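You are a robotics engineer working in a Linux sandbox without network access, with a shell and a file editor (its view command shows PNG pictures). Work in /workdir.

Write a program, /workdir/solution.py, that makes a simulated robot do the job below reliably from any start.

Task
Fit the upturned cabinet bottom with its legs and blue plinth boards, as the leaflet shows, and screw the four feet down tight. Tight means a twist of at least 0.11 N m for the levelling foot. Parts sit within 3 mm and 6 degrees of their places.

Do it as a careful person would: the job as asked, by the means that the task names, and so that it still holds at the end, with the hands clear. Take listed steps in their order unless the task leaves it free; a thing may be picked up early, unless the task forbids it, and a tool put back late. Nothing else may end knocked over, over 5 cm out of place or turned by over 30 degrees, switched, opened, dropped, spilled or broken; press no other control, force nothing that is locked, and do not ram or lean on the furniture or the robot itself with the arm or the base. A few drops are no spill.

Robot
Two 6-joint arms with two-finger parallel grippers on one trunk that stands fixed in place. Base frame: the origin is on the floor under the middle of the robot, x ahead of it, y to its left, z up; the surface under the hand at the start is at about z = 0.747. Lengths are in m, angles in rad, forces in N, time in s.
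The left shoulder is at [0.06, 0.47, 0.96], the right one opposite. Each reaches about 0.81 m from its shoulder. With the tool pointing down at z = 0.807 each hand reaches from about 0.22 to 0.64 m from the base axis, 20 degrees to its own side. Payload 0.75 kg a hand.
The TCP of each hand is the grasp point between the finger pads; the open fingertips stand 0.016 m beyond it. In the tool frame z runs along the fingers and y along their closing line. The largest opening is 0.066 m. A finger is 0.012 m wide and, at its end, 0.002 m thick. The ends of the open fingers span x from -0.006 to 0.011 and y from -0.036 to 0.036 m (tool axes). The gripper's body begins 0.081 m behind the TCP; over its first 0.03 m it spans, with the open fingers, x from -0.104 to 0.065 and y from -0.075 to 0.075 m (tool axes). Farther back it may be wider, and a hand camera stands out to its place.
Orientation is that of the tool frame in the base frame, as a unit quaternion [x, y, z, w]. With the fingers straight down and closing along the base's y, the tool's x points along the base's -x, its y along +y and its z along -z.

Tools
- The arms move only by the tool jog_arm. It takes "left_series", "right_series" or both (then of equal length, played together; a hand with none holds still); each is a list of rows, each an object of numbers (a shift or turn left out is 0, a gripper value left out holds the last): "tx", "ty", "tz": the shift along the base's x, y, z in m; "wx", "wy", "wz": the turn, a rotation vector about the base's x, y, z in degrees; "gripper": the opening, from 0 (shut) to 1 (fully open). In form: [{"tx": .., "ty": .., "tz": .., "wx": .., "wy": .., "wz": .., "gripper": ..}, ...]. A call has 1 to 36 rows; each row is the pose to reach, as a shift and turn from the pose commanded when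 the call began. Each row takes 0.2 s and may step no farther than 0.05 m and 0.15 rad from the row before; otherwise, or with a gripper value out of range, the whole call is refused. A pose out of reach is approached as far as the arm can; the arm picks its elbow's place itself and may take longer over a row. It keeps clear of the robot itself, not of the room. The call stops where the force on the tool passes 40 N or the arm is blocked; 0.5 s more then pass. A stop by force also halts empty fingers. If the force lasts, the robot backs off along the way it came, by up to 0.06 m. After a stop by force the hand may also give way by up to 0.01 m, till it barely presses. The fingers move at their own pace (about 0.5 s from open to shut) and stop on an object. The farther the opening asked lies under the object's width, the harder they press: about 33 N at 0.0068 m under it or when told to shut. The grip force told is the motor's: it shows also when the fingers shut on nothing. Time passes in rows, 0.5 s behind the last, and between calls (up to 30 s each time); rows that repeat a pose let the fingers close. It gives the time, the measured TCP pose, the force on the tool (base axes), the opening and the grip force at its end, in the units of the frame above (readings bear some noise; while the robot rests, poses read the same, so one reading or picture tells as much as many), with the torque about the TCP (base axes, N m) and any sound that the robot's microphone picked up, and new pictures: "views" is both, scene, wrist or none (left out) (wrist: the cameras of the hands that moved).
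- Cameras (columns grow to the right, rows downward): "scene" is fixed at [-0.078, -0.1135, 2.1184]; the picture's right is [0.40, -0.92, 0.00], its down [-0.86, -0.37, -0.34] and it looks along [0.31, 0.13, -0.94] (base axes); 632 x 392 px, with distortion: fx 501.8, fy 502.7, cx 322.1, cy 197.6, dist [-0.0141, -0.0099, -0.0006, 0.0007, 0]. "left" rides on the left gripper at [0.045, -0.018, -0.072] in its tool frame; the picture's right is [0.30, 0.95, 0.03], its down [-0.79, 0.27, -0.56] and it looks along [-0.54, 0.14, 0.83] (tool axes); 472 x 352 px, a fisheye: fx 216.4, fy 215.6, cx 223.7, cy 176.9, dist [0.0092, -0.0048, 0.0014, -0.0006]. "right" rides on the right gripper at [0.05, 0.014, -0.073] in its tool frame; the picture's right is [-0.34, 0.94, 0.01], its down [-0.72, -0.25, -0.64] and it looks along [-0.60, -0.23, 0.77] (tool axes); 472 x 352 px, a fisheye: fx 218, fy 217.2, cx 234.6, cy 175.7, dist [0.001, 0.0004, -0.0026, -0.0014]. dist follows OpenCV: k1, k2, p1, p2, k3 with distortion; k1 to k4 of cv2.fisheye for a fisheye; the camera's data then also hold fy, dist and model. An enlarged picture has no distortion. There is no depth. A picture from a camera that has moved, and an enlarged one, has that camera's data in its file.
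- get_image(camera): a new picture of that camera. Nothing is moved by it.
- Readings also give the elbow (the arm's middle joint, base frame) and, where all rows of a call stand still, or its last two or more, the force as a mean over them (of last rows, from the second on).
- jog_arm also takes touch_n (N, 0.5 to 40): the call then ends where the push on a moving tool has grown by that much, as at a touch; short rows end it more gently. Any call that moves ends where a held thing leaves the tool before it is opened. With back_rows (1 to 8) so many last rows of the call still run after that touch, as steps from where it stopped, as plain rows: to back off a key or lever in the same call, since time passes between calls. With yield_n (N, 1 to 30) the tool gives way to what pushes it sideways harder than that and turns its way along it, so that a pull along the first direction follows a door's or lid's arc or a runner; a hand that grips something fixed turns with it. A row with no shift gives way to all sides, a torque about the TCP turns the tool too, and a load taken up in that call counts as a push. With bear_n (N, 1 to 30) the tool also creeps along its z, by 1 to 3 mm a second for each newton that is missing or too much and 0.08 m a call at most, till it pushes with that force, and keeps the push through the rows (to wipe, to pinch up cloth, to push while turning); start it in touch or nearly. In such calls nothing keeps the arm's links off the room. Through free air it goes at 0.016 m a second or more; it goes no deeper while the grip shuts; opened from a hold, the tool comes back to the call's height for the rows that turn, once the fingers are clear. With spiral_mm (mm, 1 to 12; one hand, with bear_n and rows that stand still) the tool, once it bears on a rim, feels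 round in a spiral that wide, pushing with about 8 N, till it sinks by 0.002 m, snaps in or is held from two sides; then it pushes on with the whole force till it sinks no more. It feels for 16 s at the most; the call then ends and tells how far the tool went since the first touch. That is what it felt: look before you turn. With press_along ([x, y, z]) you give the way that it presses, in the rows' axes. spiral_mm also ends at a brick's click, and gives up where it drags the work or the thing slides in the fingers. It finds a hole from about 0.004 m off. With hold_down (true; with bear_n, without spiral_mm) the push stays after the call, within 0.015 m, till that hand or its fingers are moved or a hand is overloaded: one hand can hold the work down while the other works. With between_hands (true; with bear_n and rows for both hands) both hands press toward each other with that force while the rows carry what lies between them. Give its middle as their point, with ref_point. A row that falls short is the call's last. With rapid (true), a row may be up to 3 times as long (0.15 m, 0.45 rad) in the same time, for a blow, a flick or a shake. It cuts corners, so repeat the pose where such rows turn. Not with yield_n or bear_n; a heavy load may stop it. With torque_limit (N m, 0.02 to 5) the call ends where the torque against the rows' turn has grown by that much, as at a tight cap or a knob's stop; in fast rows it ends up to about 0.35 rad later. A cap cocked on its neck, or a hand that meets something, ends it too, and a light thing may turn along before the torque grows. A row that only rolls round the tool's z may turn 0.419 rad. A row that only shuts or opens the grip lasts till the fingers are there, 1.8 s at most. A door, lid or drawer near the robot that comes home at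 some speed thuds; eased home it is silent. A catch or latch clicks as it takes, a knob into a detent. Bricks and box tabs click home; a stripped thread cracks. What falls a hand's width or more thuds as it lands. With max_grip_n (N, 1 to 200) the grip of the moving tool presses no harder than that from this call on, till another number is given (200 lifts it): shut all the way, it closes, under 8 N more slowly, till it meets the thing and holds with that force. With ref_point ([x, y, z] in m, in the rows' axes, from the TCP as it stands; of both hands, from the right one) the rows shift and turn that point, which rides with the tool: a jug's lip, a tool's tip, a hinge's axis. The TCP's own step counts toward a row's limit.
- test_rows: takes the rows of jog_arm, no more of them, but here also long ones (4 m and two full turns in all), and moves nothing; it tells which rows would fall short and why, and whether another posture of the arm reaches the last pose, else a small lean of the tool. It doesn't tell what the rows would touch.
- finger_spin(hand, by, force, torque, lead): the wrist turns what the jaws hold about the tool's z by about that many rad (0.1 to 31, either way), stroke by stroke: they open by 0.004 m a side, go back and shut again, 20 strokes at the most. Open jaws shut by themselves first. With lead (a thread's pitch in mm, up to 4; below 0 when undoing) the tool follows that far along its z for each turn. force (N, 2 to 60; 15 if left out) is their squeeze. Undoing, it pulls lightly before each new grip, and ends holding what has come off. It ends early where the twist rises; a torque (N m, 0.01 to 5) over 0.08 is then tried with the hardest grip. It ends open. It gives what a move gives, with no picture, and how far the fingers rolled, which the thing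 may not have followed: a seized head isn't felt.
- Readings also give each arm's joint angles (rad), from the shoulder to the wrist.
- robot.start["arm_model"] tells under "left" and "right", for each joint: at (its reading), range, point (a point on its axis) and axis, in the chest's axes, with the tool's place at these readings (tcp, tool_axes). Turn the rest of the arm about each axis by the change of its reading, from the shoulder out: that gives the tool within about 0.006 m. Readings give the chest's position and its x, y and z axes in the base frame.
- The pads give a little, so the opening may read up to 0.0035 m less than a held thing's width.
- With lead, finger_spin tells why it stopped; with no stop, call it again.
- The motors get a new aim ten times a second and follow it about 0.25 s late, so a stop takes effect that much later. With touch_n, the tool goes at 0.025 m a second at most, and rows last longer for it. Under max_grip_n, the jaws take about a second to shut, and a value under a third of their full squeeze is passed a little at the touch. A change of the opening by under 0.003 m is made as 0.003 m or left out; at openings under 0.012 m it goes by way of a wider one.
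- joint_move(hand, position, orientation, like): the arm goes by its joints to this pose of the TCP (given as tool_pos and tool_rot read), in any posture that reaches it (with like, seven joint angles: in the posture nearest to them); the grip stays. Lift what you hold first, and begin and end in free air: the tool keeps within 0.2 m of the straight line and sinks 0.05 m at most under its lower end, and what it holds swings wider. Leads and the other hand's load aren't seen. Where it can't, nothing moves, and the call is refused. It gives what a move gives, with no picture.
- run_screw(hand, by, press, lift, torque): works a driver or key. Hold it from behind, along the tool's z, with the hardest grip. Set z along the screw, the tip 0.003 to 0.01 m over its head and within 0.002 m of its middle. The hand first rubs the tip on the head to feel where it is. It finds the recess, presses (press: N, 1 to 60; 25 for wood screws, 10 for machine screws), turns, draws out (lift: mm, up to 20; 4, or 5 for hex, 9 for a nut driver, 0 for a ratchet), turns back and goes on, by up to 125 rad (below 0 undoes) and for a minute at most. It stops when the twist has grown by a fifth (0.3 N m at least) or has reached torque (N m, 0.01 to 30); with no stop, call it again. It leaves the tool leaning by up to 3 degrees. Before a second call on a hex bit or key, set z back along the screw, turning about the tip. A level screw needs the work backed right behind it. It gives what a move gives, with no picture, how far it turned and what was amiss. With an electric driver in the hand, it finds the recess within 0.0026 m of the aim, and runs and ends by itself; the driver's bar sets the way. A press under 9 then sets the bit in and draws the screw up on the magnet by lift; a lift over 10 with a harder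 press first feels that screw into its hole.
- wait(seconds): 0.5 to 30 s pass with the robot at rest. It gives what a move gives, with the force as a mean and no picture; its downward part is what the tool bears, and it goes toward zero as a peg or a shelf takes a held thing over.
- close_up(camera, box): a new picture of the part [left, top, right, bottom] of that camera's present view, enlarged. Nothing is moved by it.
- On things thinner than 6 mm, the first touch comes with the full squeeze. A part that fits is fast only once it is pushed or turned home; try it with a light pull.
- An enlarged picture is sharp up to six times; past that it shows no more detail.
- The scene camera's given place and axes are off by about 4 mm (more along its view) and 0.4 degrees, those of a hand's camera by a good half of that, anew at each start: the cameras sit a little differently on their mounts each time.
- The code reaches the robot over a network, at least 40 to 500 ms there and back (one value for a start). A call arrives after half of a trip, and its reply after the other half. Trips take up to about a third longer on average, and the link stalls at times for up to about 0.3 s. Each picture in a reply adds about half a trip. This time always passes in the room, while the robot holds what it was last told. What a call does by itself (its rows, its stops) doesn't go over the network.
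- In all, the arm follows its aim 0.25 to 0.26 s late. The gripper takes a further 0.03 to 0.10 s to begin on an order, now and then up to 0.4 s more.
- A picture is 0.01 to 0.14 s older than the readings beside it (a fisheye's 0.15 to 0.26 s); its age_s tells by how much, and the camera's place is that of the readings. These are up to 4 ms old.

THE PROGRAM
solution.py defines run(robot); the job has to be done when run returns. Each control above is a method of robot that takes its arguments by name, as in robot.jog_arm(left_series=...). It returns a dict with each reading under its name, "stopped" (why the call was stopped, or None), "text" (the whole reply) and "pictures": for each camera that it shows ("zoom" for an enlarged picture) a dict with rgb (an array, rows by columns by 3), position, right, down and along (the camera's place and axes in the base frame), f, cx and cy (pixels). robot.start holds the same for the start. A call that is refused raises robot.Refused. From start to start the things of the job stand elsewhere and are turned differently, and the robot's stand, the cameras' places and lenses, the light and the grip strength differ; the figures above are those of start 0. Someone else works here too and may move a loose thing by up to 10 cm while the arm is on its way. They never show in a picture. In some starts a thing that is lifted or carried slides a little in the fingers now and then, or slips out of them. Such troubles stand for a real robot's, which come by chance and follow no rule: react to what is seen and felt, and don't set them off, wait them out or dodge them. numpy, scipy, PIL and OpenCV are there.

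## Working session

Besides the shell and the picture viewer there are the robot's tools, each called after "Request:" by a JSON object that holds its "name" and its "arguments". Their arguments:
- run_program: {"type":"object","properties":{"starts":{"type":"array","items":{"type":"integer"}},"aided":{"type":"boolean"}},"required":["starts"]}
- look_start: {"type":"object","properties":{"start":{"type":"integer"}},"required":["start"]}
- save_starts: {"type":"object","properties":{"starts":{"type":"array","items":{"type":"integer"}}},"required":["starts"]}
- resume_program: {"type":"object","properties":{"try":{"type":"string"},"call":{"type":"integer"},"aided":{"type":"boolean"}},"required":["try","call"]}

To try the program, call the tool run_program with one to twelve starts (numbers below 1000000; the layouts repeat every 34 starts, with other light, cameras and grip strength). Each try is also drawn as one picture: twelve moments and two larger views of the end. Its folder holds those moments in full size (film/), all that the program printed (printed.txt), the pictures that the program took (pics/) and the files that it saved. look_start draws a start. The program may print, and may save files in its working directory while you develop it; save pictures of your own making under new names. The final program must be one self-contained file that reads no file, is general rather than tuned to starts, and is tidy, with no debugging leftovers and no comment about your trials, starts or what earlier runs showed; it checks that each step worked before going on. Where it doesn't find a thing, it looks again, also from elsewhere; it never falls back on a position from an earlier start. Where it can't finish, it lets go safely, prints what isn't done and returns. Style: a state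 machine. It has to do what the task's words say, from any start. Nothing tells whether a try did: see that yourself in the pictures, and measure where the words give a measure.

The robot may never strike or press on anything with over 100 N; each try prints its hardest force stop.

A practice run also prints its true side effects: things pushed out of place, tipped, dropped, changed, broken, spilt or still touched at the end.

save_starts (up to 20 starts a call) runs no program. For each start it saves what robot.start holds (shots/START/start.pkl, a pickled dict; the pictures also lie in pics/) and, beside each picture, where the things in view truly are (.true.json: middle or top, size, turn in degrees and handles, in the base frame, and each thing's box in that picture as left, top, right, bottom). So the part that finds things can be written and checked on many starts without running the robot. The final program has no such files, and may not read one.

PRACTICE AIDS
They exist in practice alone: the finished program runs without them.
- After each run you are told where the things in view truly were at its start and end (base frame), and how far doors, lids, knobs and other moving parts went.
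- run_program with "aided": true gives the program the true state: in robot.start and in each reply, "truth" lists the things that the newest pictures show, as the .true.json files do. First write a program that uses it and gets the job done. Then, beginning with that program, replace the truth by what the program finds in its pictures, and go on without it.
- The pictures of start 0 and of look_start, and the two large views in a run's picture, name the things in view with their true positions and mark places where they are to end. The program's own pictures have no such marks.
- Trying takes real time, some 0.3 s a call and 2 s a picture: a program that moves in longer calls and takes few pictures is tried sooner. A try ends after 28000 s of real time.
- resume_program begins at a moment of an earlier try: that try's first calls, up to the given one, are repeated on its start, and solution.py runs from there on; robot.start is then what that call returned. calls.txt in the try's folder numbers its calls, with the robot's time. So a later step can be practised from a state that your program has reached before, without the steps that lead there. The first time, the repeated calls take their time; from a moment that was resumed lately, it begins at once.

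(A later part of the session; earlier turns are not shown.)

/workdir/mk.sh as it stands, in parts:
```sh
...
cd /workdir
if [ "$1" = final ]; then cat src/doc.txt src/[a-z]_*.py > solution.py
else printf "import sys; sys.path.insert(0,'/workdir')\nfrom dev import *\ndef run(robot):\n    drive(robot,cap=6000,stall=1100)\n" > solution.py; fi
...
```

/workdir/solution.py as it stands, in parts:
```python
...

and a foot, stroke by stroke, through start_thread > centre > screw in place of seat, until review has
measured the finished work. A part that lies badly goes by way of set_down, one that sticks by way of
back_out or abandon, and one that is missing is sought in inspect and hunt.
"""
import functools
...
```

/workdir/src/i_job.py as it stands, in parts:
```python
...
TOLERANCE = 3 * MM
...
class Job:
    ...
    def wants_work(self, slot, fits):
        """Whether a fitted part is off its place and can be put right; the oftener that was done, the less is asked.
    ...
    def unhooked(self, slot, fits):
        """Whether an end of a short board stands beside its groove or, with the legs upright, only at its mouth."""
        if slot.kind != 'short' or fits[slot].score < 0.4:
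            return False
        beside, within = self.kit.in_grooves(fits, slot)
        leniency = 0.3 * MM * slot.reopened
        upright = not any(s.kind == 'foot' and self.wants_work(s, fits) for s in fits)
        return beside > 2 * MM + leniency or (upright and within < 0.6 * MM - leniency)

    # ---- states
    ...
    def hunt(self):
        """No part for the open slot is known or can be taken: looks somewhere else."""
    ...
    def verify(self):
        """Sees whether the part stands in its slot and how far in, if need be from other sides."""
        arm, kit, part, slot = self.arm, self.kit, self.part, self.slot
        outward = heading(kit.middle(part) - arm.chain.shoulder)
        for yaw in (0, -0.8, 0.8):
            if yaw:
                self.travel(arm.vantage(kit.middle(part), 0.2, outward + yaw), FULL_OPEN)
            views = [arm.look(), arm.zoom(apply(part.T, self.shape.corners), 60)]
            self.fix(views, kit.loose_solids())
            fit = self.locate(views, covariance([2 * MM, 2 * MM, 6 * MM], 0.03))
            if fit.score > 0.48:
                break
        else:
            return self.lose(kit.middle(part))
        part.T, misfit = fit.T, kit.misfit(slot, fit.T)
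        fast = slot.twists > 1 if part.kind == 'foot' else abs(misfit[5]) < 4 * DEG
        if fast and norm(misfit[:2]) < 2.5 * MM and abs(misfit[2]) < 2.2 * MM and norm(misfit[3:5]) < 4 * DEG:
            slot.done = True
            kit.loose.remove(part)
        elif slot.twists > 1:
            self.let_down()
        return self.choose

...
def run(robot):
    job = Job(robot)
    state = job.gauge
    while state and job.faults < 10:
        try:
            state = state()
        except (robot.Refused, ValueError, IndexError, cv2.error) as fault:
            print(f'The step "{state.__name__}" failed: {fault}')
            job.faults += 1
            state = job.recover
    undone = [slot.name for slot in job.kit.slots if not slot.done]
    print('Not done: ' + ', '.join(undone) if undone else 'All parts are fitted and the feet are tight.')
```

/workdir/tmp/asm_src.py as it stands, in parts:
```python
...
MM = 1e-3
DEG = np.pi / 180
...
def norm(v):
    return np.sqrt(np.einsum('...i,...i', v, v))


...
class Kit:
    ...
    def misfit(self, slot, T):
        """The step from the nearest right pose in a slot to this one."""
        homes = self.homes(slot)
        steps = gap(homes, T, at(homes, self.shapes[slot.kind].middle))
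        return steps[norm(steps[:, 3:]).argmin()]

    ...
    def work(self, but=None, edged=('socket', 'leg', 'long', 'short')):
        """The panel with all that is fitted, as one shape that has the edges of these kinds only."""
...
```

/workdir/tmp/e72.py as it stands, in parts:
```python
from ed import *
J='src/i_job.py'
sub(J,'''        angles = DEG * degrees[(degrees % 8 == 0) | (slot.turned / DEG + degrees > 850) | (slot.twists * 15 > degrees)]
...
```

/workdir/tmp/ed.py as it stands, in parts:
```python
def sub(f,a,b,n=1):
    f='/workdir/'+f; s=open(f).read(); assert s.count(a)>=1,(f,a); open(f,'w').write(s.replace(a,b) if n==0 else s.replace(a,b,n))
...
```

```bash
cd /workdir; cat src/h_kit.py; cat dev.py
```

```text
# ---------------------------------------------------------------- what is known of the work

class Part:
    """A loose part: its pose, the evidence on which it was found, and whether that was from near by."""

    def __init__(self, kind, T, evidence, inspected):
        self.kind, self.T, self.evidence, self.inspected = kind, T, evidence, inspected


class Slot:
    """Where a part belongs: its pose on the panel, how many turns of it fit, how deep it goes in,
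    and the points of the part that enter first.

    A short board is unhooked if it has left a groove; it is then put aside until the rest is right."""

    def __init__(self, name, kind, place, yaw, turns, depth, *leads):
        self.name, self.kind, self.turns = name, kind, turns
        self.place, self.yaw, self.depth, self.leads = np.array(place, float), yaw, depth, np.array(leads, float)
        self.rise = 85 if kind in ('long', 'short') else depth + 25
        self.done = self.unhooked = False
        self.moves = self.tries = self.jams = self.twists = self.turned = self.reopened = 0


def list_slots():
    """The leaflet's steps in their order, each with its far row first."""
    d = DIM
    sides, rows = ((1, 'left'), (-1, 'right')), ((-1, 'far'), (1, 'near'))
    corners = [(f'{row} {side}', i * d['leg_x'], j * d['leg_y']) for j, row in rows for i, side in sides]
    leg_top = d['floor_z'] + d['leg_z']
    collars = [(i * d['leg_x'], d['collar_y'], d['collar_low']) for i, _ in sides]
    tongues = [(i * d['short_x'], 0, 0) for i, _ in sides]
    return ([Slot(n + ' socket', 'socket', (x, y, 0), 0, 2, d['dowel_z'], -d['dowel_z'] * Z) for n, x, y in corners]
            + [Slot(n + ' leg', 'leg', (x, y, d['floor_z']), 0, 4, d['cup_z'] - d['floor_z'], 0 * Z) for n, x, y in corners]
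            + [Slot(n + ' long board', 'long', (0, j * (d['leg_y'] + d['collar_y']), 0), np.pi * (j > 0), 1,
                    leg_top - d['collar_low'], *collars) for j, n in rows]
            + [Slot(n + ' short board', 'short', (i * d['groove_x'], 0, 0), np.pi / 2, 2, d['board_z'], *tongues)
               for i, n in sides]
            + [Slot(n + ' foot', 'foot', (x, y, leg_top), 0, 24, d['stem_z'], -d['stem_z'] * Z) for n, x, y in corners])


class Kit:
    """The panel's pose P, the kit's scale k, the slots and the loose parts.

    Letdowns note where a part was not found or could not be taken, and with which pose of the hand.
    Bumps are places where a part that was to be put down met something."""

    def __init__(self):
        self.models = build_shapes(DIM)
        self.slots, self.obstacles = list_slots(), Solids()
        self.loose, self.letdowns, self.bumps = [], [], []
        self.settle(pose(), 0.96)

    def settle(self, P, k):
        self.P, self.k = P, k
        self.shapes = {kind: shape.scaled(k * MM) for kind, shape in self.models.items()}
        self.fittings = kit_fittings().scaled(k * MM).moved(P)
        self._templates, self._grasps = {}, {}

    def template(self, kind):
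        if kind not in self._templates:
            self._templates[kind] = Template(self.shapes[kind])
        return self._templates[kind]

    def grasps(self, kind):
        if kind not in self._grasps:
            self._grasps[kind] = Grasps(kind, self.shapes[kind], self.k)
        return self._grasps[kind]

    def point(self, x, y, z=0):
        return at(self.P, np.array([x, y, z]) * self.k * MM)

    def middle(self, part):
        return at(part.T, self.shapes[part.kind].middle)

    def homes(self, slot):
        """The poses in which a part is right in this slot."""
        yaws = slot.yaw + np.arange(slot.turns) * 2 * np.pi / slot.turns
        return self.P @ pose(rot(np.outer(yaws, Z)), slot.place * self.k * MM)

    def misfit(self, slot, T):
        """The step from the nearest right pose in a slot to this one."""
        homes = self.homes(slot)
        steps = gap(homes, T, at(homes, self.shapes[slot.kind].middle))
        return steps[norm(steps[:, 3:]).argmin()]

    def started(self, slot, part):
        """Whether a loose part stands in this slot, all the way or not."""
        step = self.misfit(slot, part.T)
        was_in = slot.turned or slot.unhooked
        sway, mouth = np.array([13, slot.depth + 4] if was_in else [7, slot.depth - 2]) * self.k * MM
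        return part.kind == slot.kind and norm(step[:2]) < sway and step[2] < mouth and norm(step[3:]) < 14 * DEG

    def slot_of(self, part):
        return next((slot for slot in self.slots if not slot.done and self.started(slot, part)), None)

    def open_slots(self):
        taken = [self.slot_of(part) for part in self.loose]
        return [slot for slot in self.slots if not slot.done and (slot in taken or not slot.unhooked)]

    def reopen(self, slot, fit):
        """Counts the part of a slot as loose again, or as gone if the fit doesn't show it."""
        slot.done, slot.moves, slot.tries = False, min(slot.moves, 50), 0
        slot.reopened += 1
        if fit.score > 0.3:
            self.loose.append(Part(slot.kind, fit.T, 9, True))
        else:
            slot.twists = slot.turned = 0

    def on_panel(self, part):
        return (abs(at(inv(self.P), self.middle(part))[:2]) < self.shapes['panel'].solids.half[0, :2]).all()

    def mate(self, point):
        """The slot of the fitted part that is nearest to a point, if one is near."""
        near = [(self.shapes[s.kind].solids.moved(self.homes(s)[0]).distance(point), s) for s in self.slots if s.done]
        return min(near + [(0.02, None)], key=lambda pair: pair[0])[1]

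    def in_grooves(self, fits, slot):
        """How far beside its groove the worse end of a short board stands, and how deep in it, by these fits."""
        ends, unit_length = apply(fits[slot].T, slot.leads * self.k * MM), self.k * MM
        x, y, _ = np.array([min(apply(inv(fit.T), ends), key=lambda end: end[1])
                            for s, fit in fits.items() if s.kind == 'long']).T
        depths, deepest = DIM['board'] * unit_length - y, 0.9 * (DIM['board'] - DIM['groove_y']) * unit_length
        return abs(abs(x) - DIM['groove_x'] * unit_length).max(), max(depths.min(), depths.sum() - deepest)

    def work(self, but=None, edged=('socket', 'leg', 'long', 'short')):
        """The panel with all that is fitted, as one shape that has the edges of these kinds only."""
        work = self.shapes['panel']
        for slot in self.slots:
            if slot.done and slot is not but:
                shape = self.shapes[slot.kind].moved(inv(self.P) @ self.homes(slot)[0])
                work += shape if slot.kind in edged else Shape(shape.solids)
        return work

    def loose_solids(self, but=None):
        return sum((self.shapes[p.kind].solids.moved(p.T) for p in self.loose if p is not but), Solids())

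    def fixtures(self):
        """What stands on the kit board and isn't loose."""
        return self.fittings + self.work().solids.moved(self.P)

    def solids(self, but=None):
        return KIT_BOARD.scaled(self.k * MM).moved(self.P) + self.fixtures() + self.obstacles + self.loose_solids(but)

    def terrain(self, but=None):
        return Terrain(self.solids(but), self.point(0, 0, TABLE_Z)[2])

    def ground(self, points, panel=False):
        """The level of the table, the kit board or, if asked for, the panel under points given in the panel's frame."""
        x, y, _ = np.moveaxis(points, -1, 0) / (self.k * MM)
        level = np.where((abs(x) < 375) & (abs(y - 25) < 160), MAT_Z, TABLE_Z) * MM
        return np.where(panel & (abs(x) < DIM['panel_x']) & (abs(y) < DIM['panel_y']), 0, level)

    def missing(self):
        """How many parts of each kind are needed but not found."""
        counts = {kind: 0 for kind in Scout.WORTH}
        for slot in self.slots:
            counts[slot.kind] += not slot.done
        for part in self.loose:
            counts[part.kind] -= 1
        return counts

    def mistrust(self, kind, poses):
        """What speaks against a part at these poses: letdowns there, or the table's edge, which looks like one."""
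        middles = at(poses, self.shapes[kind].middle)
        return (2.0 * (apply(inv(self.P), middles)[:, 1] > 0.183)
                + sum(norm(middles - spot) < 0.02 for which, spot, _ in self.letdowns if which == kind))

    def shunning(self, tools):
        """Added costs for poses of the hand that are like one that has failed."""
        steps = [gap(tool, tools) for _, _, tool in self.letdowns]
        return sum(3.0 * ((norm(s[:, :3]) < 0.015) & (norm(s[:, 3:]) < 0.4)) for s in steps) + np.zeros(len(tools))
import sys; sys.path.insert(0,'/workdir')
import devlog,pickle,time,traceback
asm=devlog.build(); globals().update({k:v for k,v in asm.__dict__.items() if not k.startswith('__')})
from PIL import Image
np.set_printoptions(precision=2,suppress=True,linewidth=200)
exec(open('/workdir/dv.py').read().split('np.set_printoptions')[1].split('\n',1)[1])
U=np.array([1e3]*3+[57.3]*3)
def _slim(v):
    d=dict(v.__dict__); d.pop('maps',None); d.pop('tone',None); d.pop('paints',None); return d
def _fat(v,d):
    v.__dict__.update(d); v.tone=cv2.GaussianBlur(v.rgb.astype(np.float32),(0,0),0.7)
View.__getstate__=_slim; View.__setstate__=_fat
def _slimkit(k):
    d=dict(k.__dict__); d['_templates']={}; d['_grasps']={}; return d
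Kit.__getstate__=_slimkit
# ---- tracing
LOG=[]
def say(*a):
    LOG.append(' '.join(str(x) for x in a)); open('trace.txt','a').write(LOG[-1]+'\n')
def f1(v): return '['+' '.join('%.1f'%x for x in v)+']'
class G: j=None; R=None; k=0; snaps=True
_search=asm.search
def search_(shape,T,views,spread,others=Solids(),*a,**k):
    f=_search(shape,T,views,spread,others,*a,**k); j=G.j
    if j is None: return f
    name=next((n for n,s in j.kit.shapes.items() if s is shape),'work'); piv=at(T,shape.middle) if name!='work' else j.arm.T[:3,3]
    say('     see',name,'%.2f'%f.score,f.count,f1(gap(T,f.T,piv)*U),'#%d'%G.R.n); G.k+=1
    if G.snaps and name!='panel': Image.fromarray(overlay(views[-1],[(shape,f.T,(0,255,0) if name=='work' else (255,0,0))],z=2,others=others)).save('s%03d_%d_%s.jpg'%(G.R.n,G.k,name),quality=80)
    return f
asm.search=search_
def wrap_(cls,name,show):
    f=getattr(cls,name)
    def g(self,*a,**k):
        r=f(self,*a,**k)
        if G.j is not None: show(self,r,*a,**k)
        return r
    g.__name__=name; setattr(cls,name,g)
def extra(r): return ' | '.join(l for l in r['text'].split('\n') if not l.startswith(('left_','right_','chest','truth','clock','stops so far')) and 'joints allow' not in l)[:250]
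def _jog(a,r,*x,**k):
    if r['stopped'] or extra(r): say('     !! #%d'%G.R.n,extra(r)[:150])
wrap_(Arm,'jog',_jog)
wrap_(Arm,'grip',lambda a,r,w,**k:say('    grip %.1f -> %.1f'%(w*1e3,a.width*1e3),'F',f1(a.force),f1(gap(G.j.part.T@G.j.move.grasp,a.T)*U) if w==0 and a.held is None else ''))
def _off(j,goal): return f1(np.kron(np.eye(2),j.kit.P[:3,:3].T)@j.offset(goal)*U)
wrap_(Job,'hover',lambda j,r,goal,h,tries=0:say('    hover %.1f'%(h*1e3),_off(j,goal),'F',f1(j.arm.force),'#%d'%G.R.n))
wrap_(Job,'sight_opening',lambda j,r,v:say('    opening',f1(np.kron(np.eye(2),j.kit.P[:3,:3].T)@gap(j.move.goal,r[0],at(j.move.goal,j.leads.mean(0)))*U),'pinch %.1f'%(r[1]*1e3)))
wrap_(Job,'ease_in',lambda j,r,goal,end,room:say('    eased',end,'%.1f'%(room*1e3),_off(j,goal),'F',f1(j.arm.force)))
wrap_(Job,'press',lambda j,r,goal,force,step,stop=0:say('    press %.0f to %.1f'%(force,stop*1e3),_off(j,goal),'F',f1(j.arm.force),'load %.1f #%d'%(j.arm.load,G.R.n)))
wrap_(Arm,'wind',lambda a,r,poses,*x,**k:say('    wind %d rows, turned before %.0f'%(len(poses),G.j.slot.turned/DEG),'left',f1(gap(poses[-1],a.T)*U),'F',f1(a.force),'M',r[a.side+'_torque'],'w%.1f'%(a.width*1e3),'h %.1f'%(G.j.offset(G.j.move.goal)[2]*1e3)))
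wrap_(Arm,'_absorb',lambda a,r,reply:a.posture[3]<0.25 and say('     !! elbow %.2f'%a.posture[3]))
wrap_(Arm,'gauge',lambda a,r:say('    gauge',a.side,r,f1(gap(a.told_mount,a.calibration.mount)*U)))
wrap_(Job,'centre',lambda j,r:say('    centred',_off(j,j.move.goal),'F',f1(j.arm.force)))
def _find(s,r,w):
    tr=[t for t in (G.R.truth or []) if t['name'] in KIND]; o=[]
    for p in r:
        c=s.kit.middle(p); o.append('%s %.1f (%d,%d,%d) t%.0f'%(p.kind,p.evidence,*(c*1e3),np.arccos(min(1,p.T[2,2]))/DEG))
    say('    found',{k:v for k,v in w.items() if v},'; '.join(o))
wrap_(Scout,'find',_find)
def _measure(j,r):
    kit=j.kit; say('    MEAS',' '.join('%s%s(%.1f,%.1f,%.1f)%s'%(''.join(x[0] for x in s.name.split()[:-1]),s.name.split()[-1][0].upper(),*(kit.misfit(s,f.T)[:3]@kit.P[:3,:3]*1e3),('' if f.score>.5 else 's%.2f'%f.score)+('G%.1f/%.1f'%tuple(np.array(kit.in_grooves(r,s))*1e3) if s.kind=='short' else '')) for s,f in r.items() if s.kind not in('socket','leg')))
wrap_(Job,'measure',_measure)
_ft=asm.fit_together
def ft_(*a):
    j,G.j=G.j,None
    if j is not None: pickle.dump((j,a,G.R.truth),open('meas%d.pkl'%G.R.n,'wb'))
    r=_ft(*a); G.j=j; return r
asm.fit_together=ft_
def true_offsets(j,truth):
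    if not truth: return ''
    kit=j.kit; got={}
    for t in truth:
        kind=KIND.get(t['name'])
        if not kind: continue
        c=np.array(t['centre']); mid=lambda s:at(kit.homes(s)[0],kit.shapes[kind].middle)
        s=min((s for s in kit.slots if s.kind==kind),key=lambda s:norm(mid(s)-c))
        if norm(mid(s)-c)<0.04: got[s]=(at(inv(kit.P),mid(s)),at(inv(kit.P),c),t['tilt'])
    ref=[v for s,v in got.items() if s.kind=='socket']
    if len(ref)<3: return 'few sockets'
    a=np.array([v[0] for v in ref]); b=np.array([v[1] for v in ref]); A=(a-a.mean(0))@[1,1j,0]; B=(b-b.mean(0))@[1,1j,0]; w=(B*A.conj()).sum()/(abs(A)**2).sum()
    o=[]
    for s in kit.slots:
        if s in got and s.kind not in('socket','leg'):
            m,c,t=got[s]; d=((c-b.mean(0))@[1,1j,0])/w-(m-a.mean(0))@[1,1j,0]
            o.append('%s%s(%.1f,%.1f,%.1f)%s'%(''.join(x[0] for x in s.name.split()[:-1]),s.name.split()[-1][0].upper(),d.real*1e3,d.imag*1e3,((c-b.mean(0))-(m-a.mean(0)))[2]*1e3,'t%d'%t if t else ''))
    return ' '.join(o)
def drive(robot,ck=None,until=None,patch=None,cap=4200,stall=700):
    t0=time.time()
    if ck:
        devlog.Logged.real=robot; R,j,name=pickle.load(open('/workdir/runs/'+ck,'rb')); state=getattr(j,name,None)
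    else:
        R=devlog.Logged(robot); j=Job(R); state=j.gauge
    for a in j.arms.values(): a.__dict__.setdefault('first_posture',[0.9,0.3,0.,1.2,0.,1.7,0.]); a.__dict__.setdefault('posture',list(a.first_posture))
    j.__dict__.setdefault('hunts',0); G.j,G.R=j,R; counts={}; mark=(-1,0)
    if patch: state=patch(j) or state
    try:
        while state:
            name=state.__name__; counts[name]=counts.get(name,0)+1
            if name in('choose','enter','inspect','review'): pickle.dump((R,j,name),open('ck%d.pkl'%R.n,'wb'))
            info=''
            if name=='approach':
                m=j.move; lean=lambda T:np.arccos(min(1,-(T@m.grasp)[2,2]))/DEG
                info='%s %s cost %.1f final %s lean %.0f/%.0f at %s'%(j.slot.name,m.arm.side,m.cost,m.final,lean(j.part.T),lean(m.goal),f1(j.kit.middle(j.part)*1e3))
            say('%s #%d t=%.0f real=%.0f'%(name.upper(),R.n,j.arm.clock,time.time()-t0),info)
            if until and until(j,name): break
            nd=sum(s.done for s in j.kit.slots)
            if nd!=mark[0]: mark=(nd,time.time())
            if time.time()-t0>cap or time.time()-mark[1]>stall*(1+(nd>11)): print('DEV ABORT',name,R.n); break
            state=state()
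            if name=='review' or (name=='verify' and j.slot.kind=='foot'): say('    TRUE',true_offsets(j,R.truth))
            if name=='verify': say('    misfit',f1(j.kit.misfit(j.slot,j.part.T)*U),j.slot.done)
    except Exception: traceback.print_exc(file=sys.stdout)
    print(sum(s.done for s in j.kit.slots),'done; reviews',j.reviews,'real %.0f'%(time.time()-t0),true_offsets(j,R.truth) if j.reviews else '')
    R.save(); return j
def oldpatch(j):
    old=j.kit; kit=j.kit=Kit(); kit.settle(old.P,old.k); kit.loose=old.loose
    for a,b in zip(kit.slots,old.slots):
        a.done=b.done
        if b is j.slot: j.slot=a
    for a in j.arms.values():
        a.told_mount=a.calibration.mount; a.aim=a.chain.angles(a.reading)
    j.arm.jog(np.zeros((1,6)))
    return j.enter

def watch(robot,kinds=('leg','long','short','foot','socket')):
    """after each jog: note true changes of the fitted parts"""
    last={}
    def show(a,r,*x,**k):
        tr=robot.get_image(camera=a.side).get('truth') or []; j=G.j; o=[]
        for t in tr:
            kind=KIND.get(t['name'])
            if kind not in kinds: continue
            c=np.array(t['centre']); s=min((s for s in j.kit.slots if s.kind==kind),key=lambda s:norm((at(j.kit.homes(s)[0],j.kit.shapes[kind].middle)-c)[:2]))
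            if norm((at(j.kit.homes(s)[0],j.kit.shapes[kind].middle)-c))>0.03: continue
            nm=''.join(w[0] for w in s.name.split()[:-1])+kind[:2].upper()
            v=(*np.rint(c*1e3).astype(int),int(t['yaw']%90) if kind!='foot' else 0,t['tilt'])
            if last.get(nm)!=v: o.append('%s %d,%d,%d y%d t%d'%(nm,*v))
            last[nm]=v
        if o: say('      TRUE #%d'%G.R.n,'; '.join(o))
    wrap_(Arm,'jog',show)

_bs=asm.bore_shows
def bs_(kit,T,views,others):
    v=_bs(kit,T,views,others)
    if G.j is not None and v and T[2,2]<.9: say('     bore %.2f'%v)
    return v
asm.bore_shows=bs_
def odd(robot,kinds=('socket','leg','long','foot'),**kw):
    """only handles the most awkward part, up to its entering"""
    S={}
    def until(j,name):
        kit=j.kit
        if name=='choose' and not S:
            tr=[t for t in robot.get_image(camera='scene')['truth'] if KIND.get(t['name']) in kinds]
            t=max(tr,key=lambda t:(t['tilt']>12)*(1000-100*kinds.index(KIND[t['name']]))+(KIND[t['name']]==kinds[0])*t['centre'][0]+t['tilt']/100); S['k']=KIND[t['name']]; c=np.array(t['centre'])
            print('odd',S['k'],t['tilt'],f1(c*1e3))
            order=['socket','leg','long','short','foot']
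            for p in [p for p in kit.loose if p.kind==S['k'] and norm(kit.middle(p)-c)>0.04]:
                kit.slots.remove([s for s in kit.slots if s.kind==S['k']][0]); kit.shapes['x']=kit.shapes[p.kind]; p.kind='x'
            kit.slots.sort(key=lambda s:s.kind!=S['k'])
            miss=Kit.missing
            def m2(self):
                l=self.loose; self.loose=[p for p in l if p.kind!='x']; r=miss(self); self.loose=l; return r
            Kit.missing=m2
            so=Kit.slot_of; Kit.slot_of=lambda self,p:(p.kind=='x') or so(self,p)
            if S['k'] in('leg','long','foot','socket'):
                while sum(s.kind==S['k'] for s in kit.slots)>1: kit.slots.remove([s for s in kit.slots if s.kind==S['k']][0])
        if name=='enter':
            print('held',[(t['name'],t['tilt']) for t in G.R.truth if norm(np.array(t['centre'])-at(j.arm.carried,j.shape.middle))<0.03]); return True
    return drive(robot,until=until,**kw)
```

```bash
cd /workdir; cp -r src tmp/src_044; cd tmp; cat > e45.py <<'E'
from ed import *
sub('src/i_job.py','''        """Whether an end of a short board stands beside its groove or, with the legs upright, only at its mouth."""
''','''        """Whether an end of a short board stands beside its groove, or only at its mouth once the legs were righted."""
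''')
sub('src/i_job.py','''        upright = not any(s.kind == 'foot' and self.wants_work(s, fits) for s in fits)
        return beside > 2 * MM + leniency or (upright and within < 0.6 * MM - leniency)
''','''        righted = self.reviews > 2 or not any(s.kind == 'foot' and self.wants_work(s, fits) for s in fits)
        return beside > 2 * MM + leniency or (righted and within < 0.6 * MM - leniency)
''')
sub('src/i_job.py','''        fast = slot.twists > 1 if part.kind == 'foot' else abs(misfit[5]) < 4 * DEG
        if fast and norm(misfit[:2]) < 2.5 * MM and abs(misfit[2]) < 2.2 * MM and norm(misfit[3:5]) < 4 * DEG:
''','''        fast, height = (slot.twists > 1, TOLERANCE) if part.kind == 'foot' else (abs(misfit[5]) < 4 * DEG, 2.2 * MM)
        if fast and norm(misfit[:2]) < 2.5 * MM and abs(misfit[2]) < height and norm(misfit[3:5]) < 4 * DEG:
''')
sub('src/i_job.py','''        except (robot.Refused, ValueError, IndexError, cv2.error) as fault:
''','''        except (robot.Refused, ArithmeticError, LookupError, TypeError, ValueError, cv2.error) as fault:
''')
sub('src/doc.txt','''and a foot, stroke by stroke, through start_thread > centre > screw in place of seat, until review has
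measured the finished work. A part that lies badly goes by way of set_down, one that sticks by way of
back_out or abandon, and one that is missing is sought in inspect and hunt.
''','''and a foot, stroke by stroke, through start_thread > centre > screw > check_thread in place of seat,
until review has measured the finished work. A part that lies badly goes by way of set_down, one that
sticks by way of back_out or abandon, and one that is missing is sought in inspect and hunt.
''')
E
python e45.py; cd ..; ./mk.sh final; grep -n "class Move" -A14 src/f_plan.py; cat tmp/rp.py; grep -n "MEAS" runs/044_start85/trace.txt | cut -c1-330
```

```text
undefined x in top
undefined y in top
unknown attrs {'joint_move'}
never used set() lines 2583 longest 128
  2595  16465 130185 solution.py
122:class Move:
123-    """One arm takes a part with this grasp and puts it at the goal; final tells a place from a stop on the way.
124-
125-    A grasp with a skew doesn't meet the part's faces squarely, so the part may turn in it.
126-    The drift is how far beside its aim the arm has been seen to land the part,
127-    and the rim is the height at which it has felt the part stand on its opening."""
128-
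129-    def __init__(self, cost, arm, grasp, opening, goal, final, skew=0.0):
130-        self.cost, self.arm, self.grasp, self.opening = cost, arm, grasp, opening
131-        self.goal, self.final, self.skew = goal, final, skew
132-        self.drift, self.rim = np.zeros(3), np.inf
133-
134-
135-def cost_table(arms, grasps, poses, terrain, opening, **options):
136-    """A row of costs for each pose of a part, with a column for each arm and grasp."""
"""replay of the survey and the reviews of an unlogged run from its pictures"""
import sys; sys.path.insert(0,'/workdir')
from off import *
import json
def replay(run):
    s=int(re.search(r'start(\d+)',run)[1]); d='/workdir/runs/%s/pics/'%run
    fs=sorted(glob.glob(d+'*.png'),key=lambda f:int(os.path.basename(f).split('_')[0]))
    def pic(f):
        p=json.load(open(f.replace('png','json'))); p['rgb']=np.array(Image.open(f).convert('RGB')); return p
    class Fake:
        start=load('/workdir/shots/%d/start.pkl'%s); i=0
        def get_image(self,camera):
            while not fs[self.i].endswith(camera+'.png') or int(os.path.basename(fs[self.i]).split('_')[0])==0: self.i+=1
            self.i+=1; return dict(pictures={camera:pic(fs[self.i-1])})
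        def close_up(self,**k): self.i+=1; return dict(pictures=dict(zoom=pic(fs[self.i-1])))
    R=Fake(); j=Job(R); Job.travel=lambda j,*a:j.arm.calibration.moved(np.ones(6)); Arm.grip=lambda *a:0; scan=Job.scan; Job.scan=lambda *a:0
    j.gauge(); j.seek_panel(); j.survey(); Job.scan=scan
    for sl in j.kit.slots: sl.done=True
    code=''.join(f.split('_')[-1][0] for f in fs)
    return j,R,[(m.start(),os.path.basename(fs[m.start()])) for m in re.finditer('rzzlzzlzz',code)]
def show(j,r):
    kit=j.kit; return ' '.join('%s%s(%.1f,%.1f%s)%s'%(''.join(x[0] for x in s.name.split()[:-1]),s.name.split()[-1][0].upper(),*(kit.misfit(s,f.T)[:3]@kit.P[:3,:3]*1e3)[:2],',y%.1f'%(kit.misfit(s,f.T)[5]/DEG) if s.kind!='foot' else '','' if f.score>.5 else 's%.2f'%f.score)+('G%.1f'%(kit.off_grooves(r,s)*1e3) if s.kind=='short' else '') for s,f in r.items() if s.kind not in('socket','leg'))
if __name__=='__main__':
    j,R,rv=replay(sys.argv[1]); print(j.kit.k)
    for R.i,name in rv: print(name,show(j,j.measure()),flush=True)
992:    MEAS flB(0.3,-1.6,-0.0) nlB(0.3,0.1,-0.0) lsB(0.1,-1.8,0.0)G1.1/0.1 rsB(0.1,0.2,-0.0)G0.4/3.2 flF(-0.5,-7.8,-0.1) frF(0.6,0.1,0.1) nlF(0.5,0.7,0.1) nrF(0.6,0.0,0.1)
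1020:    MEAS flB(0.1,-0.1,-0.0) nlB(0.6,1.7,-0.0) lsB(0.1,1.3,-0.0)G1.4/-0.1 rsB(0.0,0.2,-0.0)G0.1/3.6 flF(0.5,-0.5,0.1) frF(0.3,-0.1,0.1) nlF(-0.5,6.2,0.1) nrF(0.8,0.1,0.1)
1047:    MEAS flB(0.8,-1.1,-0.0) nlB(0.0,0.5,-0.0) lsB(0.4,-1.2,-0.0)G1.5/0.2 rsB(0.0,0.4,-0.0)G0.3/3.6 flF(-0.0,-5.7,-0.1) frF(0.6,0.1,0.1) nlF(0.2,0.6,0.1) nrF(0.8,0.4,0.1)
1075:    MEAS flB(0.4,-0.1,-0.0) nlB(0.2,1.6,-0.0) lsB(0.1,1.1,-0.0)G1.6/-0.0 rsB(0.0,0.4,-0.0)G0.2/3.8 flF(0.6,-0.7,0.0) frF(0.4,-0.0,0.1) nlF(-0.8,5.4,0.1) nrF(0.7,0.1,0.1)
1102:    MEAS flB(0.9,-1.0,-0.0) nlB(-0.1,0.5,-0.0) lsB(0.4,-0.9,-0.0)G1.9/0.2 rsB(0.1,0.6,-0.0)G0.2/3.7 flF(0.1,-4.9,-0.1) frF(0.6,0.1,0.1) nlF(0.0,0.6,0.1) nrF(0.8,0.3,0.1)
1130:    MEAS flB(0.7,-0.0,-0.0) nlB(0.2,1.6,-0.0) lsB(0.4,1.0,-0.0)G2.1/-0.0 rsB(0.2,0.3,-0.0)G0.2/3.7 flF(0.6,-0.7,0.1) frF(0.5,-0.0,0.1) nlF(-0.8,5.6,0.1) nrF(0.8,0.2,0.1)
1159:    MEAS flB(0.8,-0.2,-0.0) nlB(0.1,1.9,-0.0) rsB(0.1,0.3,-0.0)G0.2/3.7 flF(0.5,-1.0,0.1) frF(0.4,-0.0,0.1) nlF(-0.8,6.5,0.1) nrF(0.6,0.2,0.1)
1184:    MEAS flB(0.9,0.1,-0.0) nlB(-0.1,0.3,-0.0) rsB(0.1,0.6,-0.0)G0.2/2.9 flF(0.6,-0.2,0.1) frF(0.5,0.0,0.1) nlF(-0.0,-0.0,0.1) nrF(0.6,0.3,0.1)
```

```bash
cd /workdir; wc solution.py; grep -n "righted\|ArithmeticError" solution.py; python -c "import ast;ast.parse(open('solution.py').read())"; cp solution.py tmp/solution_045.py
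```

```text
  2595  16465 130185 solution.py
2176:        """Whether an end of a short board stands beside its groove, or only at its mouth once the legs were righted."""
2181:        righted = self.reviews > 2 or not any(s.kind == 'foot' and self.wants_work(s, fits) for s in fits)
2182:        return beside > 2 * MM + leniency or (righted and within < 0.6 * MM - leniency)
2590:        except (robot.Refused, ArithmeticError, LookupError, TypeError, ValueError, cv2.error) as fault:
```

Request:
{"name": "run_program", "arguments": {"starts": [140,141,142,143,144,145]}}

```text
start 140: the program ran to its end; ended at 2499 s after 1369 calls; force stops 0; side effects: none; picture: runs/045_start140/film.png
truly, at the start (base frame, m): leg socket middle [0.297, 0.188, 0.779], turned 92.0 degrees; square leg middle [0.589, -0.053, 0.795], turned 34.0 degrees; leg socket middle [0.3, 0.111, 0.779], turned 92.0 degrees; square leg middle [0.384, -0.124, 0.797], turned 92.0 degrees; leg socket middle [0.304, 0.043, 0.779], turned 79.0 degrees; square leg middle [0.546, -0.078, 0.795], turned -80.0 degrees; leg socket middle [0.297, -0.068, 0.779], turned -18.0 degrees; square leg middle [0.516, -0.119, 0.797], turned 92.0 degrees; long plinth board middle [0.416, 0.272, 0.795], turned -5.0 degrees; short plinth board middle [0.359, -0.265, 0.795], turned -178.0 degrees; long plinth board middle [0.408, 0.437, 0.795], turned -161.0 degrees; short plinth board middle [0.521, -0.258, 0.795], turned -178.0 degrees; levelling foot middle [0.61, -0.179, 0.761], turned 141.0 degrees; levelling foot middle [0.387, -0.196, 0.777], turned -123.0 degrees; levelling foot middle [0.434, -0.293, 0.773], turned -4.0 degrees; levelling foot middle [0.519, -0.19, 0.777],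 turned 61.0 degrees
truly, at the end (base frame, m): leg socket middle [0.48, 0.154, 0.783], turned 92.0 degrees; square leg middle [0.41, 0.001, 0.814], turned 90.0 degrees; leg socket middle [0.404, 0.151, 0.783], turned 91.0 degrees; square leg middle [0.48, 0.154, 0.814], turned 92.0 degrees; leg socket middle [0.41, 0.001, 0.783], turned 91.0 degrees; square leg middle [0.405, 0.151, 0.814], turned 1.0 degrees; leg socket middle [0.486, 0.005, 0.783], turned -88.0 degrees; square leg middle [0.486, 0.005, 0.814], turned 92.0 degrees; long plinth board middle [0.398, 0.076, 0.81], turned -88.0 degrees; short plinth board middle [0.449, -0.033, 0.81], turned -177.0 degrees; long plinth board middle [0.493, 0.081, 0.81], turned 92.0 degrees; short plinth board middle [0.441, 0.19, 0.81], turned 3.0 degrees; levelling foot middle [0.41, 0.001, 0.848], turned -5.0 degrees; levelling foot middle [0.405, 0.151, 0.848], turned 158.0 degrees; levelling foot middle [0.48, 0.154, 0.848], turned -81.0 degrees; levelling foot middle [0.486, 0.005, 0.848], turned -112.0 degrees
All parts are fitted and the feet are tight.

start 141: the program ran to its end; ended at 4995 s after 1803 calls; force stops 0; side effects: none; picture: runs/045_start141/film.png
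truly, at the start (base frame, m): leg socket middle [0.288, 0.23, 0.786], turned 34.0 degrees; square leg middle [0.338, -0.079, 0.804], turned 95.0 degrees; leg socket middle [0.31, 0.152, 0.786], turned -84.0 degrees; square leg middle [0.402, -0.074, 0.804], turned 1.0 degrees; leg socket middle [0.311, 0.093, 0.786], turned -81.0 degrees; square leg middle [0.585, -0.125, 0.802], turned -17.0 degrees; leg socket middle [0.333, 0.024, 0.786], turned -24.0 degrees; square leg middle [0.53, -0.063, 0.804], turned 7.0 degrees; long plinth board middle [0.398, 0.331, 0.802], turned 7.0 degrees; short plinth board middle [0.383, -0.212, 0.802], turned -175.0 degrees; long plinth board middle [0.403, 0.495, 0.802], turned 9.0 degrees; short plinth board middle [0.54, -0.199, 0.802], turned -175.0 degrees; levelling foot middle [0.344, -0.149, 0.784], turned 83.0 degrees; levelling foot middle [0.408, -0.143, 0.784], turned -166.0 degrees; levelling foot middle [0.472, -0.138, 0.784], turned 125.0 degrees; levelling foot middle [0.535, -0.133, 0.784], turned -111.0 degrees
truly, at the end (base frame, m): leg socket middle [0.483, 0.201, 0.79], turned 94.0 degrees; square leg middle [0.483, 0.201, 0.82], turned -176.0 degrees; leg socket middle [0.422, 0.05, 0.79], turned -85.0 degrees; square leg middle [0.495, 0.056, 0.82], turned 4.0 degrees; leg socket middle [0.495, 0.056, 0.79], turned -86.0 degrees; square leg middle [0.421, 0.05, 0.82], turned 4.0 degrees; leg socket middle [0.41, 0.195, 0.79], turned -85.0 degrees; square leg middle [0.41, 0.195, 0.82], turned 94.0 degrees; long plinth board middle [0.406, 0.121, 0.816], turned -86.0 degrees; short plinth board middle [0.35, -0.187, 0.794], turned -165.0 degrees; long plinth board middle [0.498, 0.13, 0.816], turned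 95.0 degrees; short plinth board middle [0.459, 0.016, 0.816], turned 5.0 degrees; levelling foot middle [0.344, -0.148, 0.784], turned 81.0 degrees; levelling foot middle [0.408, -0.143, 0.784], turned -165.0 degrees; levelling foot middle [0.483, 0.201, 0.859], turned 91.0 degrees; levelling foot middle [0.495, 0.056, 0.86], turned -33.0 degrees
Not done: far left foot, far right foot, near left foot, near right foot

start 142: the program ran to its end; ended at 2802 s after 1313 calls; force stops 0; side effects: none; picture: runs/045_start142/film.png
truly, at the start (base frame, m): leg socket middle [0.316, 0.23, 0.777], turned 74.0 degrees; square leg middle [0.313, -0.063, 0.793], turned 88.0 degrees; leg socket middle [0.313, 0.158, 0.777], turned -97.0 degrees; square leg middle [0.374, -0.066, 0.793], turned 91.0 degrees; leg socket middle [0.31, 0.086, 0.777], turned -104.0 degrees; square leg middle [0.538, -0.12, 0.792], turned -55.0 degrees; leg socket middle [0.308, 0.014, 0.777], turned 88.0 degrees; square leg middle [0.55, -0.063, 0.792], turned 49.0 degrees; long plinth board middle [0.424, 0.304, 0.792], turned -2.0 degrees; short plinth board middle [0.34, -0.194, 0.792], turned 178.0 degrees; long plinth board middle [0.409, 0.461, 0.792], turned -92.0 degrees; short plinth board middle [0.49, -0.199, 0.792], turned 178.0 degrees; levelling foot middle [0.482, -0.263, 0.76], turned 148.0 degrees; levelling foot middle [0.371, -0.132, 0.775], turned 70.0 degrees; levelling foot middle [0.345, -0.258, 0.76], turned -24.0 degrees; levelling foot middle [0.555, -0.262, 0.76], turned -6.0 degrees
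truly, at the end (base frame, m): leg socket middle [0.407, 0.049, 0.781], turned 87.0 degrees; square leg middle [0.484, 0.185, 0.809], turned 177.0 degrees; leg socket middle [0.483, 0.185, 0.781], turned -92.0 degrees; square leg middle [0.478, 0.047, 0.809], turned 177.0 degrees; leg socket middle [0.477, 0.047, 0.781], turned -93.0 degrees; square leg middle [0.414, 0.188, 0.809], turned -3.0 degrees; leg socket middle [0.413, 0.188, 0.781], turned 88.0 degrees; square leg middle [0.408, 0.049, 0.809], turned 87.0 degrees; long plinth board middle [0.49, 0.115, 0.805], turned 87.0 degrees; short plinth board middle [0.442, 0.014, 0.805], turned 178.0 degrees; long plinth board middle [0.402, 0.119, 0.805], turned -92.0 degrees; short plinth board middle [0.452, 0.221, 0.805], turned -3.0 degrees; levelling foot middle [0.414, 0.188, 0.841], turned -7.0 degrees; levelling foot middle [0.484, 0.185, 0.841], turned -86.0 degrees; levelling foot middle [0.478, 0.047, 0.841], turned 159.0 degrees; levelling foot middle [0.408, 0.049, 0.841], turned 139.0 degrees
All parts are fitted and the feet are tight.

start 143: the program ran to its end; ended at 2894 s after 1312 calls; force stops 0; side effects: none; picture: runs/045_start143/film.png
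truly, at the start (base frame, m): leg socket middle [0.248, 0.243, 0.775], turned 101.0 degrees; square leg middle [0.314, -0.046, 0.792], turned 101.0 degrees; leg socket middle [0.265, 0.155, 0.775], turned 87.0 degrees; square leg middle [0.548, 0.074, 0.79], turned 6.0 degrees; leg socket middle [0.379, -0.044, 0.775], turned 111.0 degrees; square leg middle [0.435, -0.022, 0.792], turned 101.0 degrees; leg socket middle [0.288, 0.024, 0.775], turned 99.0 degrees; square leg middle [0.548, -0.008, 0.79], turned -109.0 degrees; long plinth board middle [0.352, 0.335, 0.79], turned 14.0 degrees; short plinth board middle [0.371, -0.168, 0.79], turned -169.0 degrees; long plinth board middle [0.299, 0.472, 0.79], turned -176.0 degrees; short plinth board middle [0.52, -0.138, 0.79], turned -169.0 degrees; levelling foot middle [0.327, -0.112, 0.773], turned -176.0 degrees; levelling foot middle [0.387, -0.1, 0.773], turned 90.0 degrees; levelling foot middle [0.448, -0.088, 0.773], turned -34.0 degrees; levelling foot middle [0.332, -0.236, 0.758], turned -130.0 degrees
truly, at the end (base frame, m): leg socket middle [0.449, 0.101, 0.779], turned 101.0 degrees; square leg middle [0.423, 0.238, 0.808], turned -170.0 degrees; leg socket middle [0.353, 0.225, 0.779], turned 100.0 degrees; square leg middle [0.353, 0.225, 0.808], turned -170.0 degrees; leg socket middle [0.38, 0.087, 0.779], turned 100.0 degrees; square leg middle [0.449, 0.101, 0.808], turned 100.0 degrees; leg socket middle [0.423, 0.238, 0.779], turned 100.0 degrees; square leg middle [0.379, 0.088, 0.808], turned -80.0 degrees; long plinth board middle [0.445, 0.172, 0.804], turned 100.0 degrees; short plinth board middle [0.383, 0.267, 0.804], turned 10.0 degrees; long plinth board middle [0.358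, 0.156, 0.804], turned -80.0 degrees; short plinth board middle [0.42, 0.061, 0.804], turned -169.0 degrees; levelling foot middle [0.423, 0.238, 0.84], turned -131.0 degrees; levelling foot middle [0.449, 0.101, 0.84], turned -37.0 degrees; levelling foot middle [0.353, 0.226, 0.84], turned 29.0 degrees; levelling foot middle [0.379, 0.088, 0.84], turned 51.0 degrees
All parts are fitted and the feet are tight.

start 144: the program ran to its end; ended at 2317 s after 1212 calls; force stops 0; side effects: none; picture: runs/045_start144/film.png
truly, at the start (base frame, m): leg socket middle [0.303, 0.122, 0.787], turned 84.0 degrees; square leg middle [0.28, -0.189, 0.805], turned 84.0 degrees; leg socket middle [0.295, 0.037, 0.787], turned 76.0 degrees; square leg middle [0.344, -0.196, 0.805], turned 84.0 degrees; leg socket middle [0.52, -0.281, 0.786], turned -127.0 degrees; square leg middle [0.54, -0.136, 0.803], turned 24.0 degrees; leg socket middle [0.275, -0.125, 0.787], turned -100.0 degrees; square leg middle [0.545, -0.228, 0.803], turned 111.0 degrees; long plinth board middle [0.427, 0.186, 0.803], turned -11.0 degrees; short plinth board middle [0.293, -0.328, 0.803], turned 174.0 degrees; long plinth board middle [0.426, 0.287, 0.803], turned -5.0 degrees; short plinth board middle [0.459, -0.346, 0.803], turned 174.0 degrees; levelling foot middle [0.273, -0.26, 0.785], turned -149.0 degrees; levelling foot middle [0.337, -0.266, 0.785], turned 115.0 degrees; levelling foot middle [0.402, -0.273, 0.785], turned 90.0 degrees; levelling foot middle [0.287, -0.031, 0.781], turned 132.0 degrees
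truly, at the end (base frame, m): leg socket middle [0.403, 0.07, 0.791], turned 84.0 degrees; square leg middle [0.478, 0.062, 0.822], turned 174.0 degrees; leg socket middle [0.478, 0.063, 0.791], turned 84.0 degrees; square leg middle [0.403, 0.07, 0.822], turned -96.0 degrees; leg socket middle [0.388, -0.076, 0.791], turned -97.0 degrees; square leg middle [0.388, -0.077, 0.822], turned 83.0 degrees; leg socket middle [0.462, -0.084, 0.791], turned -97.0 degrees; square leg middle [0.462, -0.084, 0.822], turned 173.0 degrees; long plinth board middle [0.387, -0.002, 0.818], turned -96.0 degrees; short plinth board middle [0.42, -0.117, 0.818], turned 174.0 degrees; long plinth board middle [0.479, -0.013, 0.818], turned 83.0 degrees; short plinth board middle [0.446, 0.101, 0.818], turned -7.0 degrees; levelling foot middle [0.462, -0.084, 0.855], turned -69.0 degrees; levelling foot middle [0.388, -0.077, 0.855], turned -114.0 degrees; levelling foot middle [0.403, 0.07, 0.855], turned -142.0 degrees; levelling foot middle [0.478, 0.062, 0.855], turned -117.0 degrees
All parts are fitted and the feet are tight.

start 145: the program ran to its end; ended at 2557 s after 1264 calls; force stops 0; side effects: none; picture: runs/045_start145/film.png
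truly, at the start (base frame, m): leg socket middle [0.284, 0.291, 0.777], turned -97.0 degrees; square leg middle [0.35, -0.001, 0.794], turned -169.0 degrees; leg socket middle [0.299, 0.21, 0.777], turned 112.0 degrees; square leg middle [0.411, 0.011, 0.794], turned -83.0 degrees; leg socket middle [0.313, 0.146, 0.777], turned 95.0 degrees; square leg middle [0.473, 0.023, 0.794], turned 7.0 degrees; leg socket middle [0.332, 0.066, 0.777], turned 101.0 degrees; square leg middle [0.596, 0.022, 0.792], turned -172.0 degrees; long plinth board middle [0.379, 0.4, 0.792], turned 7.0 degrees; short plinth board middle [0.408, -0.125, 0.792], turned -169.0 degrees; long plinth board middle [0.3, 0.53, 0.792], turned -16.0 degrees; short plinth board middle [0.558, -0.096, 0.792], turned -169.0 degrees; levelling foot middle [0.363, -0.068, 0.775], turned 102.0 degrees; levelling foot middle [0.424, -0.056, 0.775], turned 6.0 degrees; levelling foot middle [0.494, -0.17, 0.76], turned 10.0 degrees; levelling foot middle [0.547, -0.032, 0.775], turned 7.0 degrees
truly, at the end (base frame, m): leg socket middle [0.417, 0.132, 0.78], turned -80.0 degrees; square leg middle [0.462, 0.285, 0.81], turned -79.0 degrees; leg socket middle [0.391, 0.271, 0.78], turned 101.0 degrees; square leg middle [0.488, 0.145, 0.81], turned -80.0 degrees; leg socket middle [0.462, 0.285, 0.78], turned 101.0 degrees; square leg middle [0.391, 0.271, 0.81], turned 101.0 degrees; leg socket middle [0.488, 0.146, 0.78], turned 100.0 degrees; square leg middle [0.417, 0.132, 0.81], turned -79.0 degrees; long plinth board middle [0.483, 0.216, 0.806], turned 100.0 degrees; short plinth board middle [0.421, 0.312, 0.806], turned 10.0 degrees; long plinth board middle [0.396, 0.2, 0.806], turned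 -80.0 degrees; short plinth board middle [0.458, 0.104, 0.806], turned 10.0 degrees; levelling foot middle [0.462, 0.285, 0.842], turned 167.0 degrees; levelling foot middle [0.488, 0.145, 0.842], turned -124.0 degrees; levelling foot middle [0.391, 0.271, 0.842], turned -129.0 degrees; levelling foot middle [0.417, 0.132, 0.842], turned -108.0 degrees
All parts are fitted and the feet are tight.
```

```bash
cd /workdir; ls runs/045_start141; ls runs/045_start141/pics | wc -l; ls runs/045_start141/film; head -5 runs/045_start141/calls.txt | cut -c1-250; cat tmp/pp.py; cat runs/045_start141/printed.txt
```

```text
calls.txt
film
film.png
pics
printed.txt
solution.py
926
00_0s.png
01_118s.png
02_256s.png
03_486s.png
04_925s.png
05_1279s.png
06_1591s.png
07_2187s.png
08_3041s.png
09_3765s.png
10_4396s.png
11_4995s.png
1 1.1 s jog_arm
2 2.3 s wait
3 2.4 s get_image
4 4.0 s jog_arm
5 5.2 s wait
import sys,glob
from PIL import Image,ImageDraw
run,cols,h=sys.argv[1],int(sys.argv[2]),int(sys.argv[3]); ims=[]
for n in sys.argv[4:]:
    im=Image.open(glob.glob('/workdir/runs/%s/pics/%03d_*.png'%(run,int(n)))[0]).convert('RGB'); im=im.resize((int(im.width*h/im.height),h),Image.LANCZOS); ImageDraw.Draw(im).text((4,4),n,fill=(255,0,0)); ims.append(im)
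w=max(i.width for i in ims); W=Image.new('RGB',(w*cols,h*((len(ims)-1)//cols+1)))
for i,im in enumerate(ims): W.paste(im,(i%cols*w,i//cols*h))
W.save('/workdir/tmp/m.png')
Not done: far left foot, far right foot, near left foot, near right foot
```

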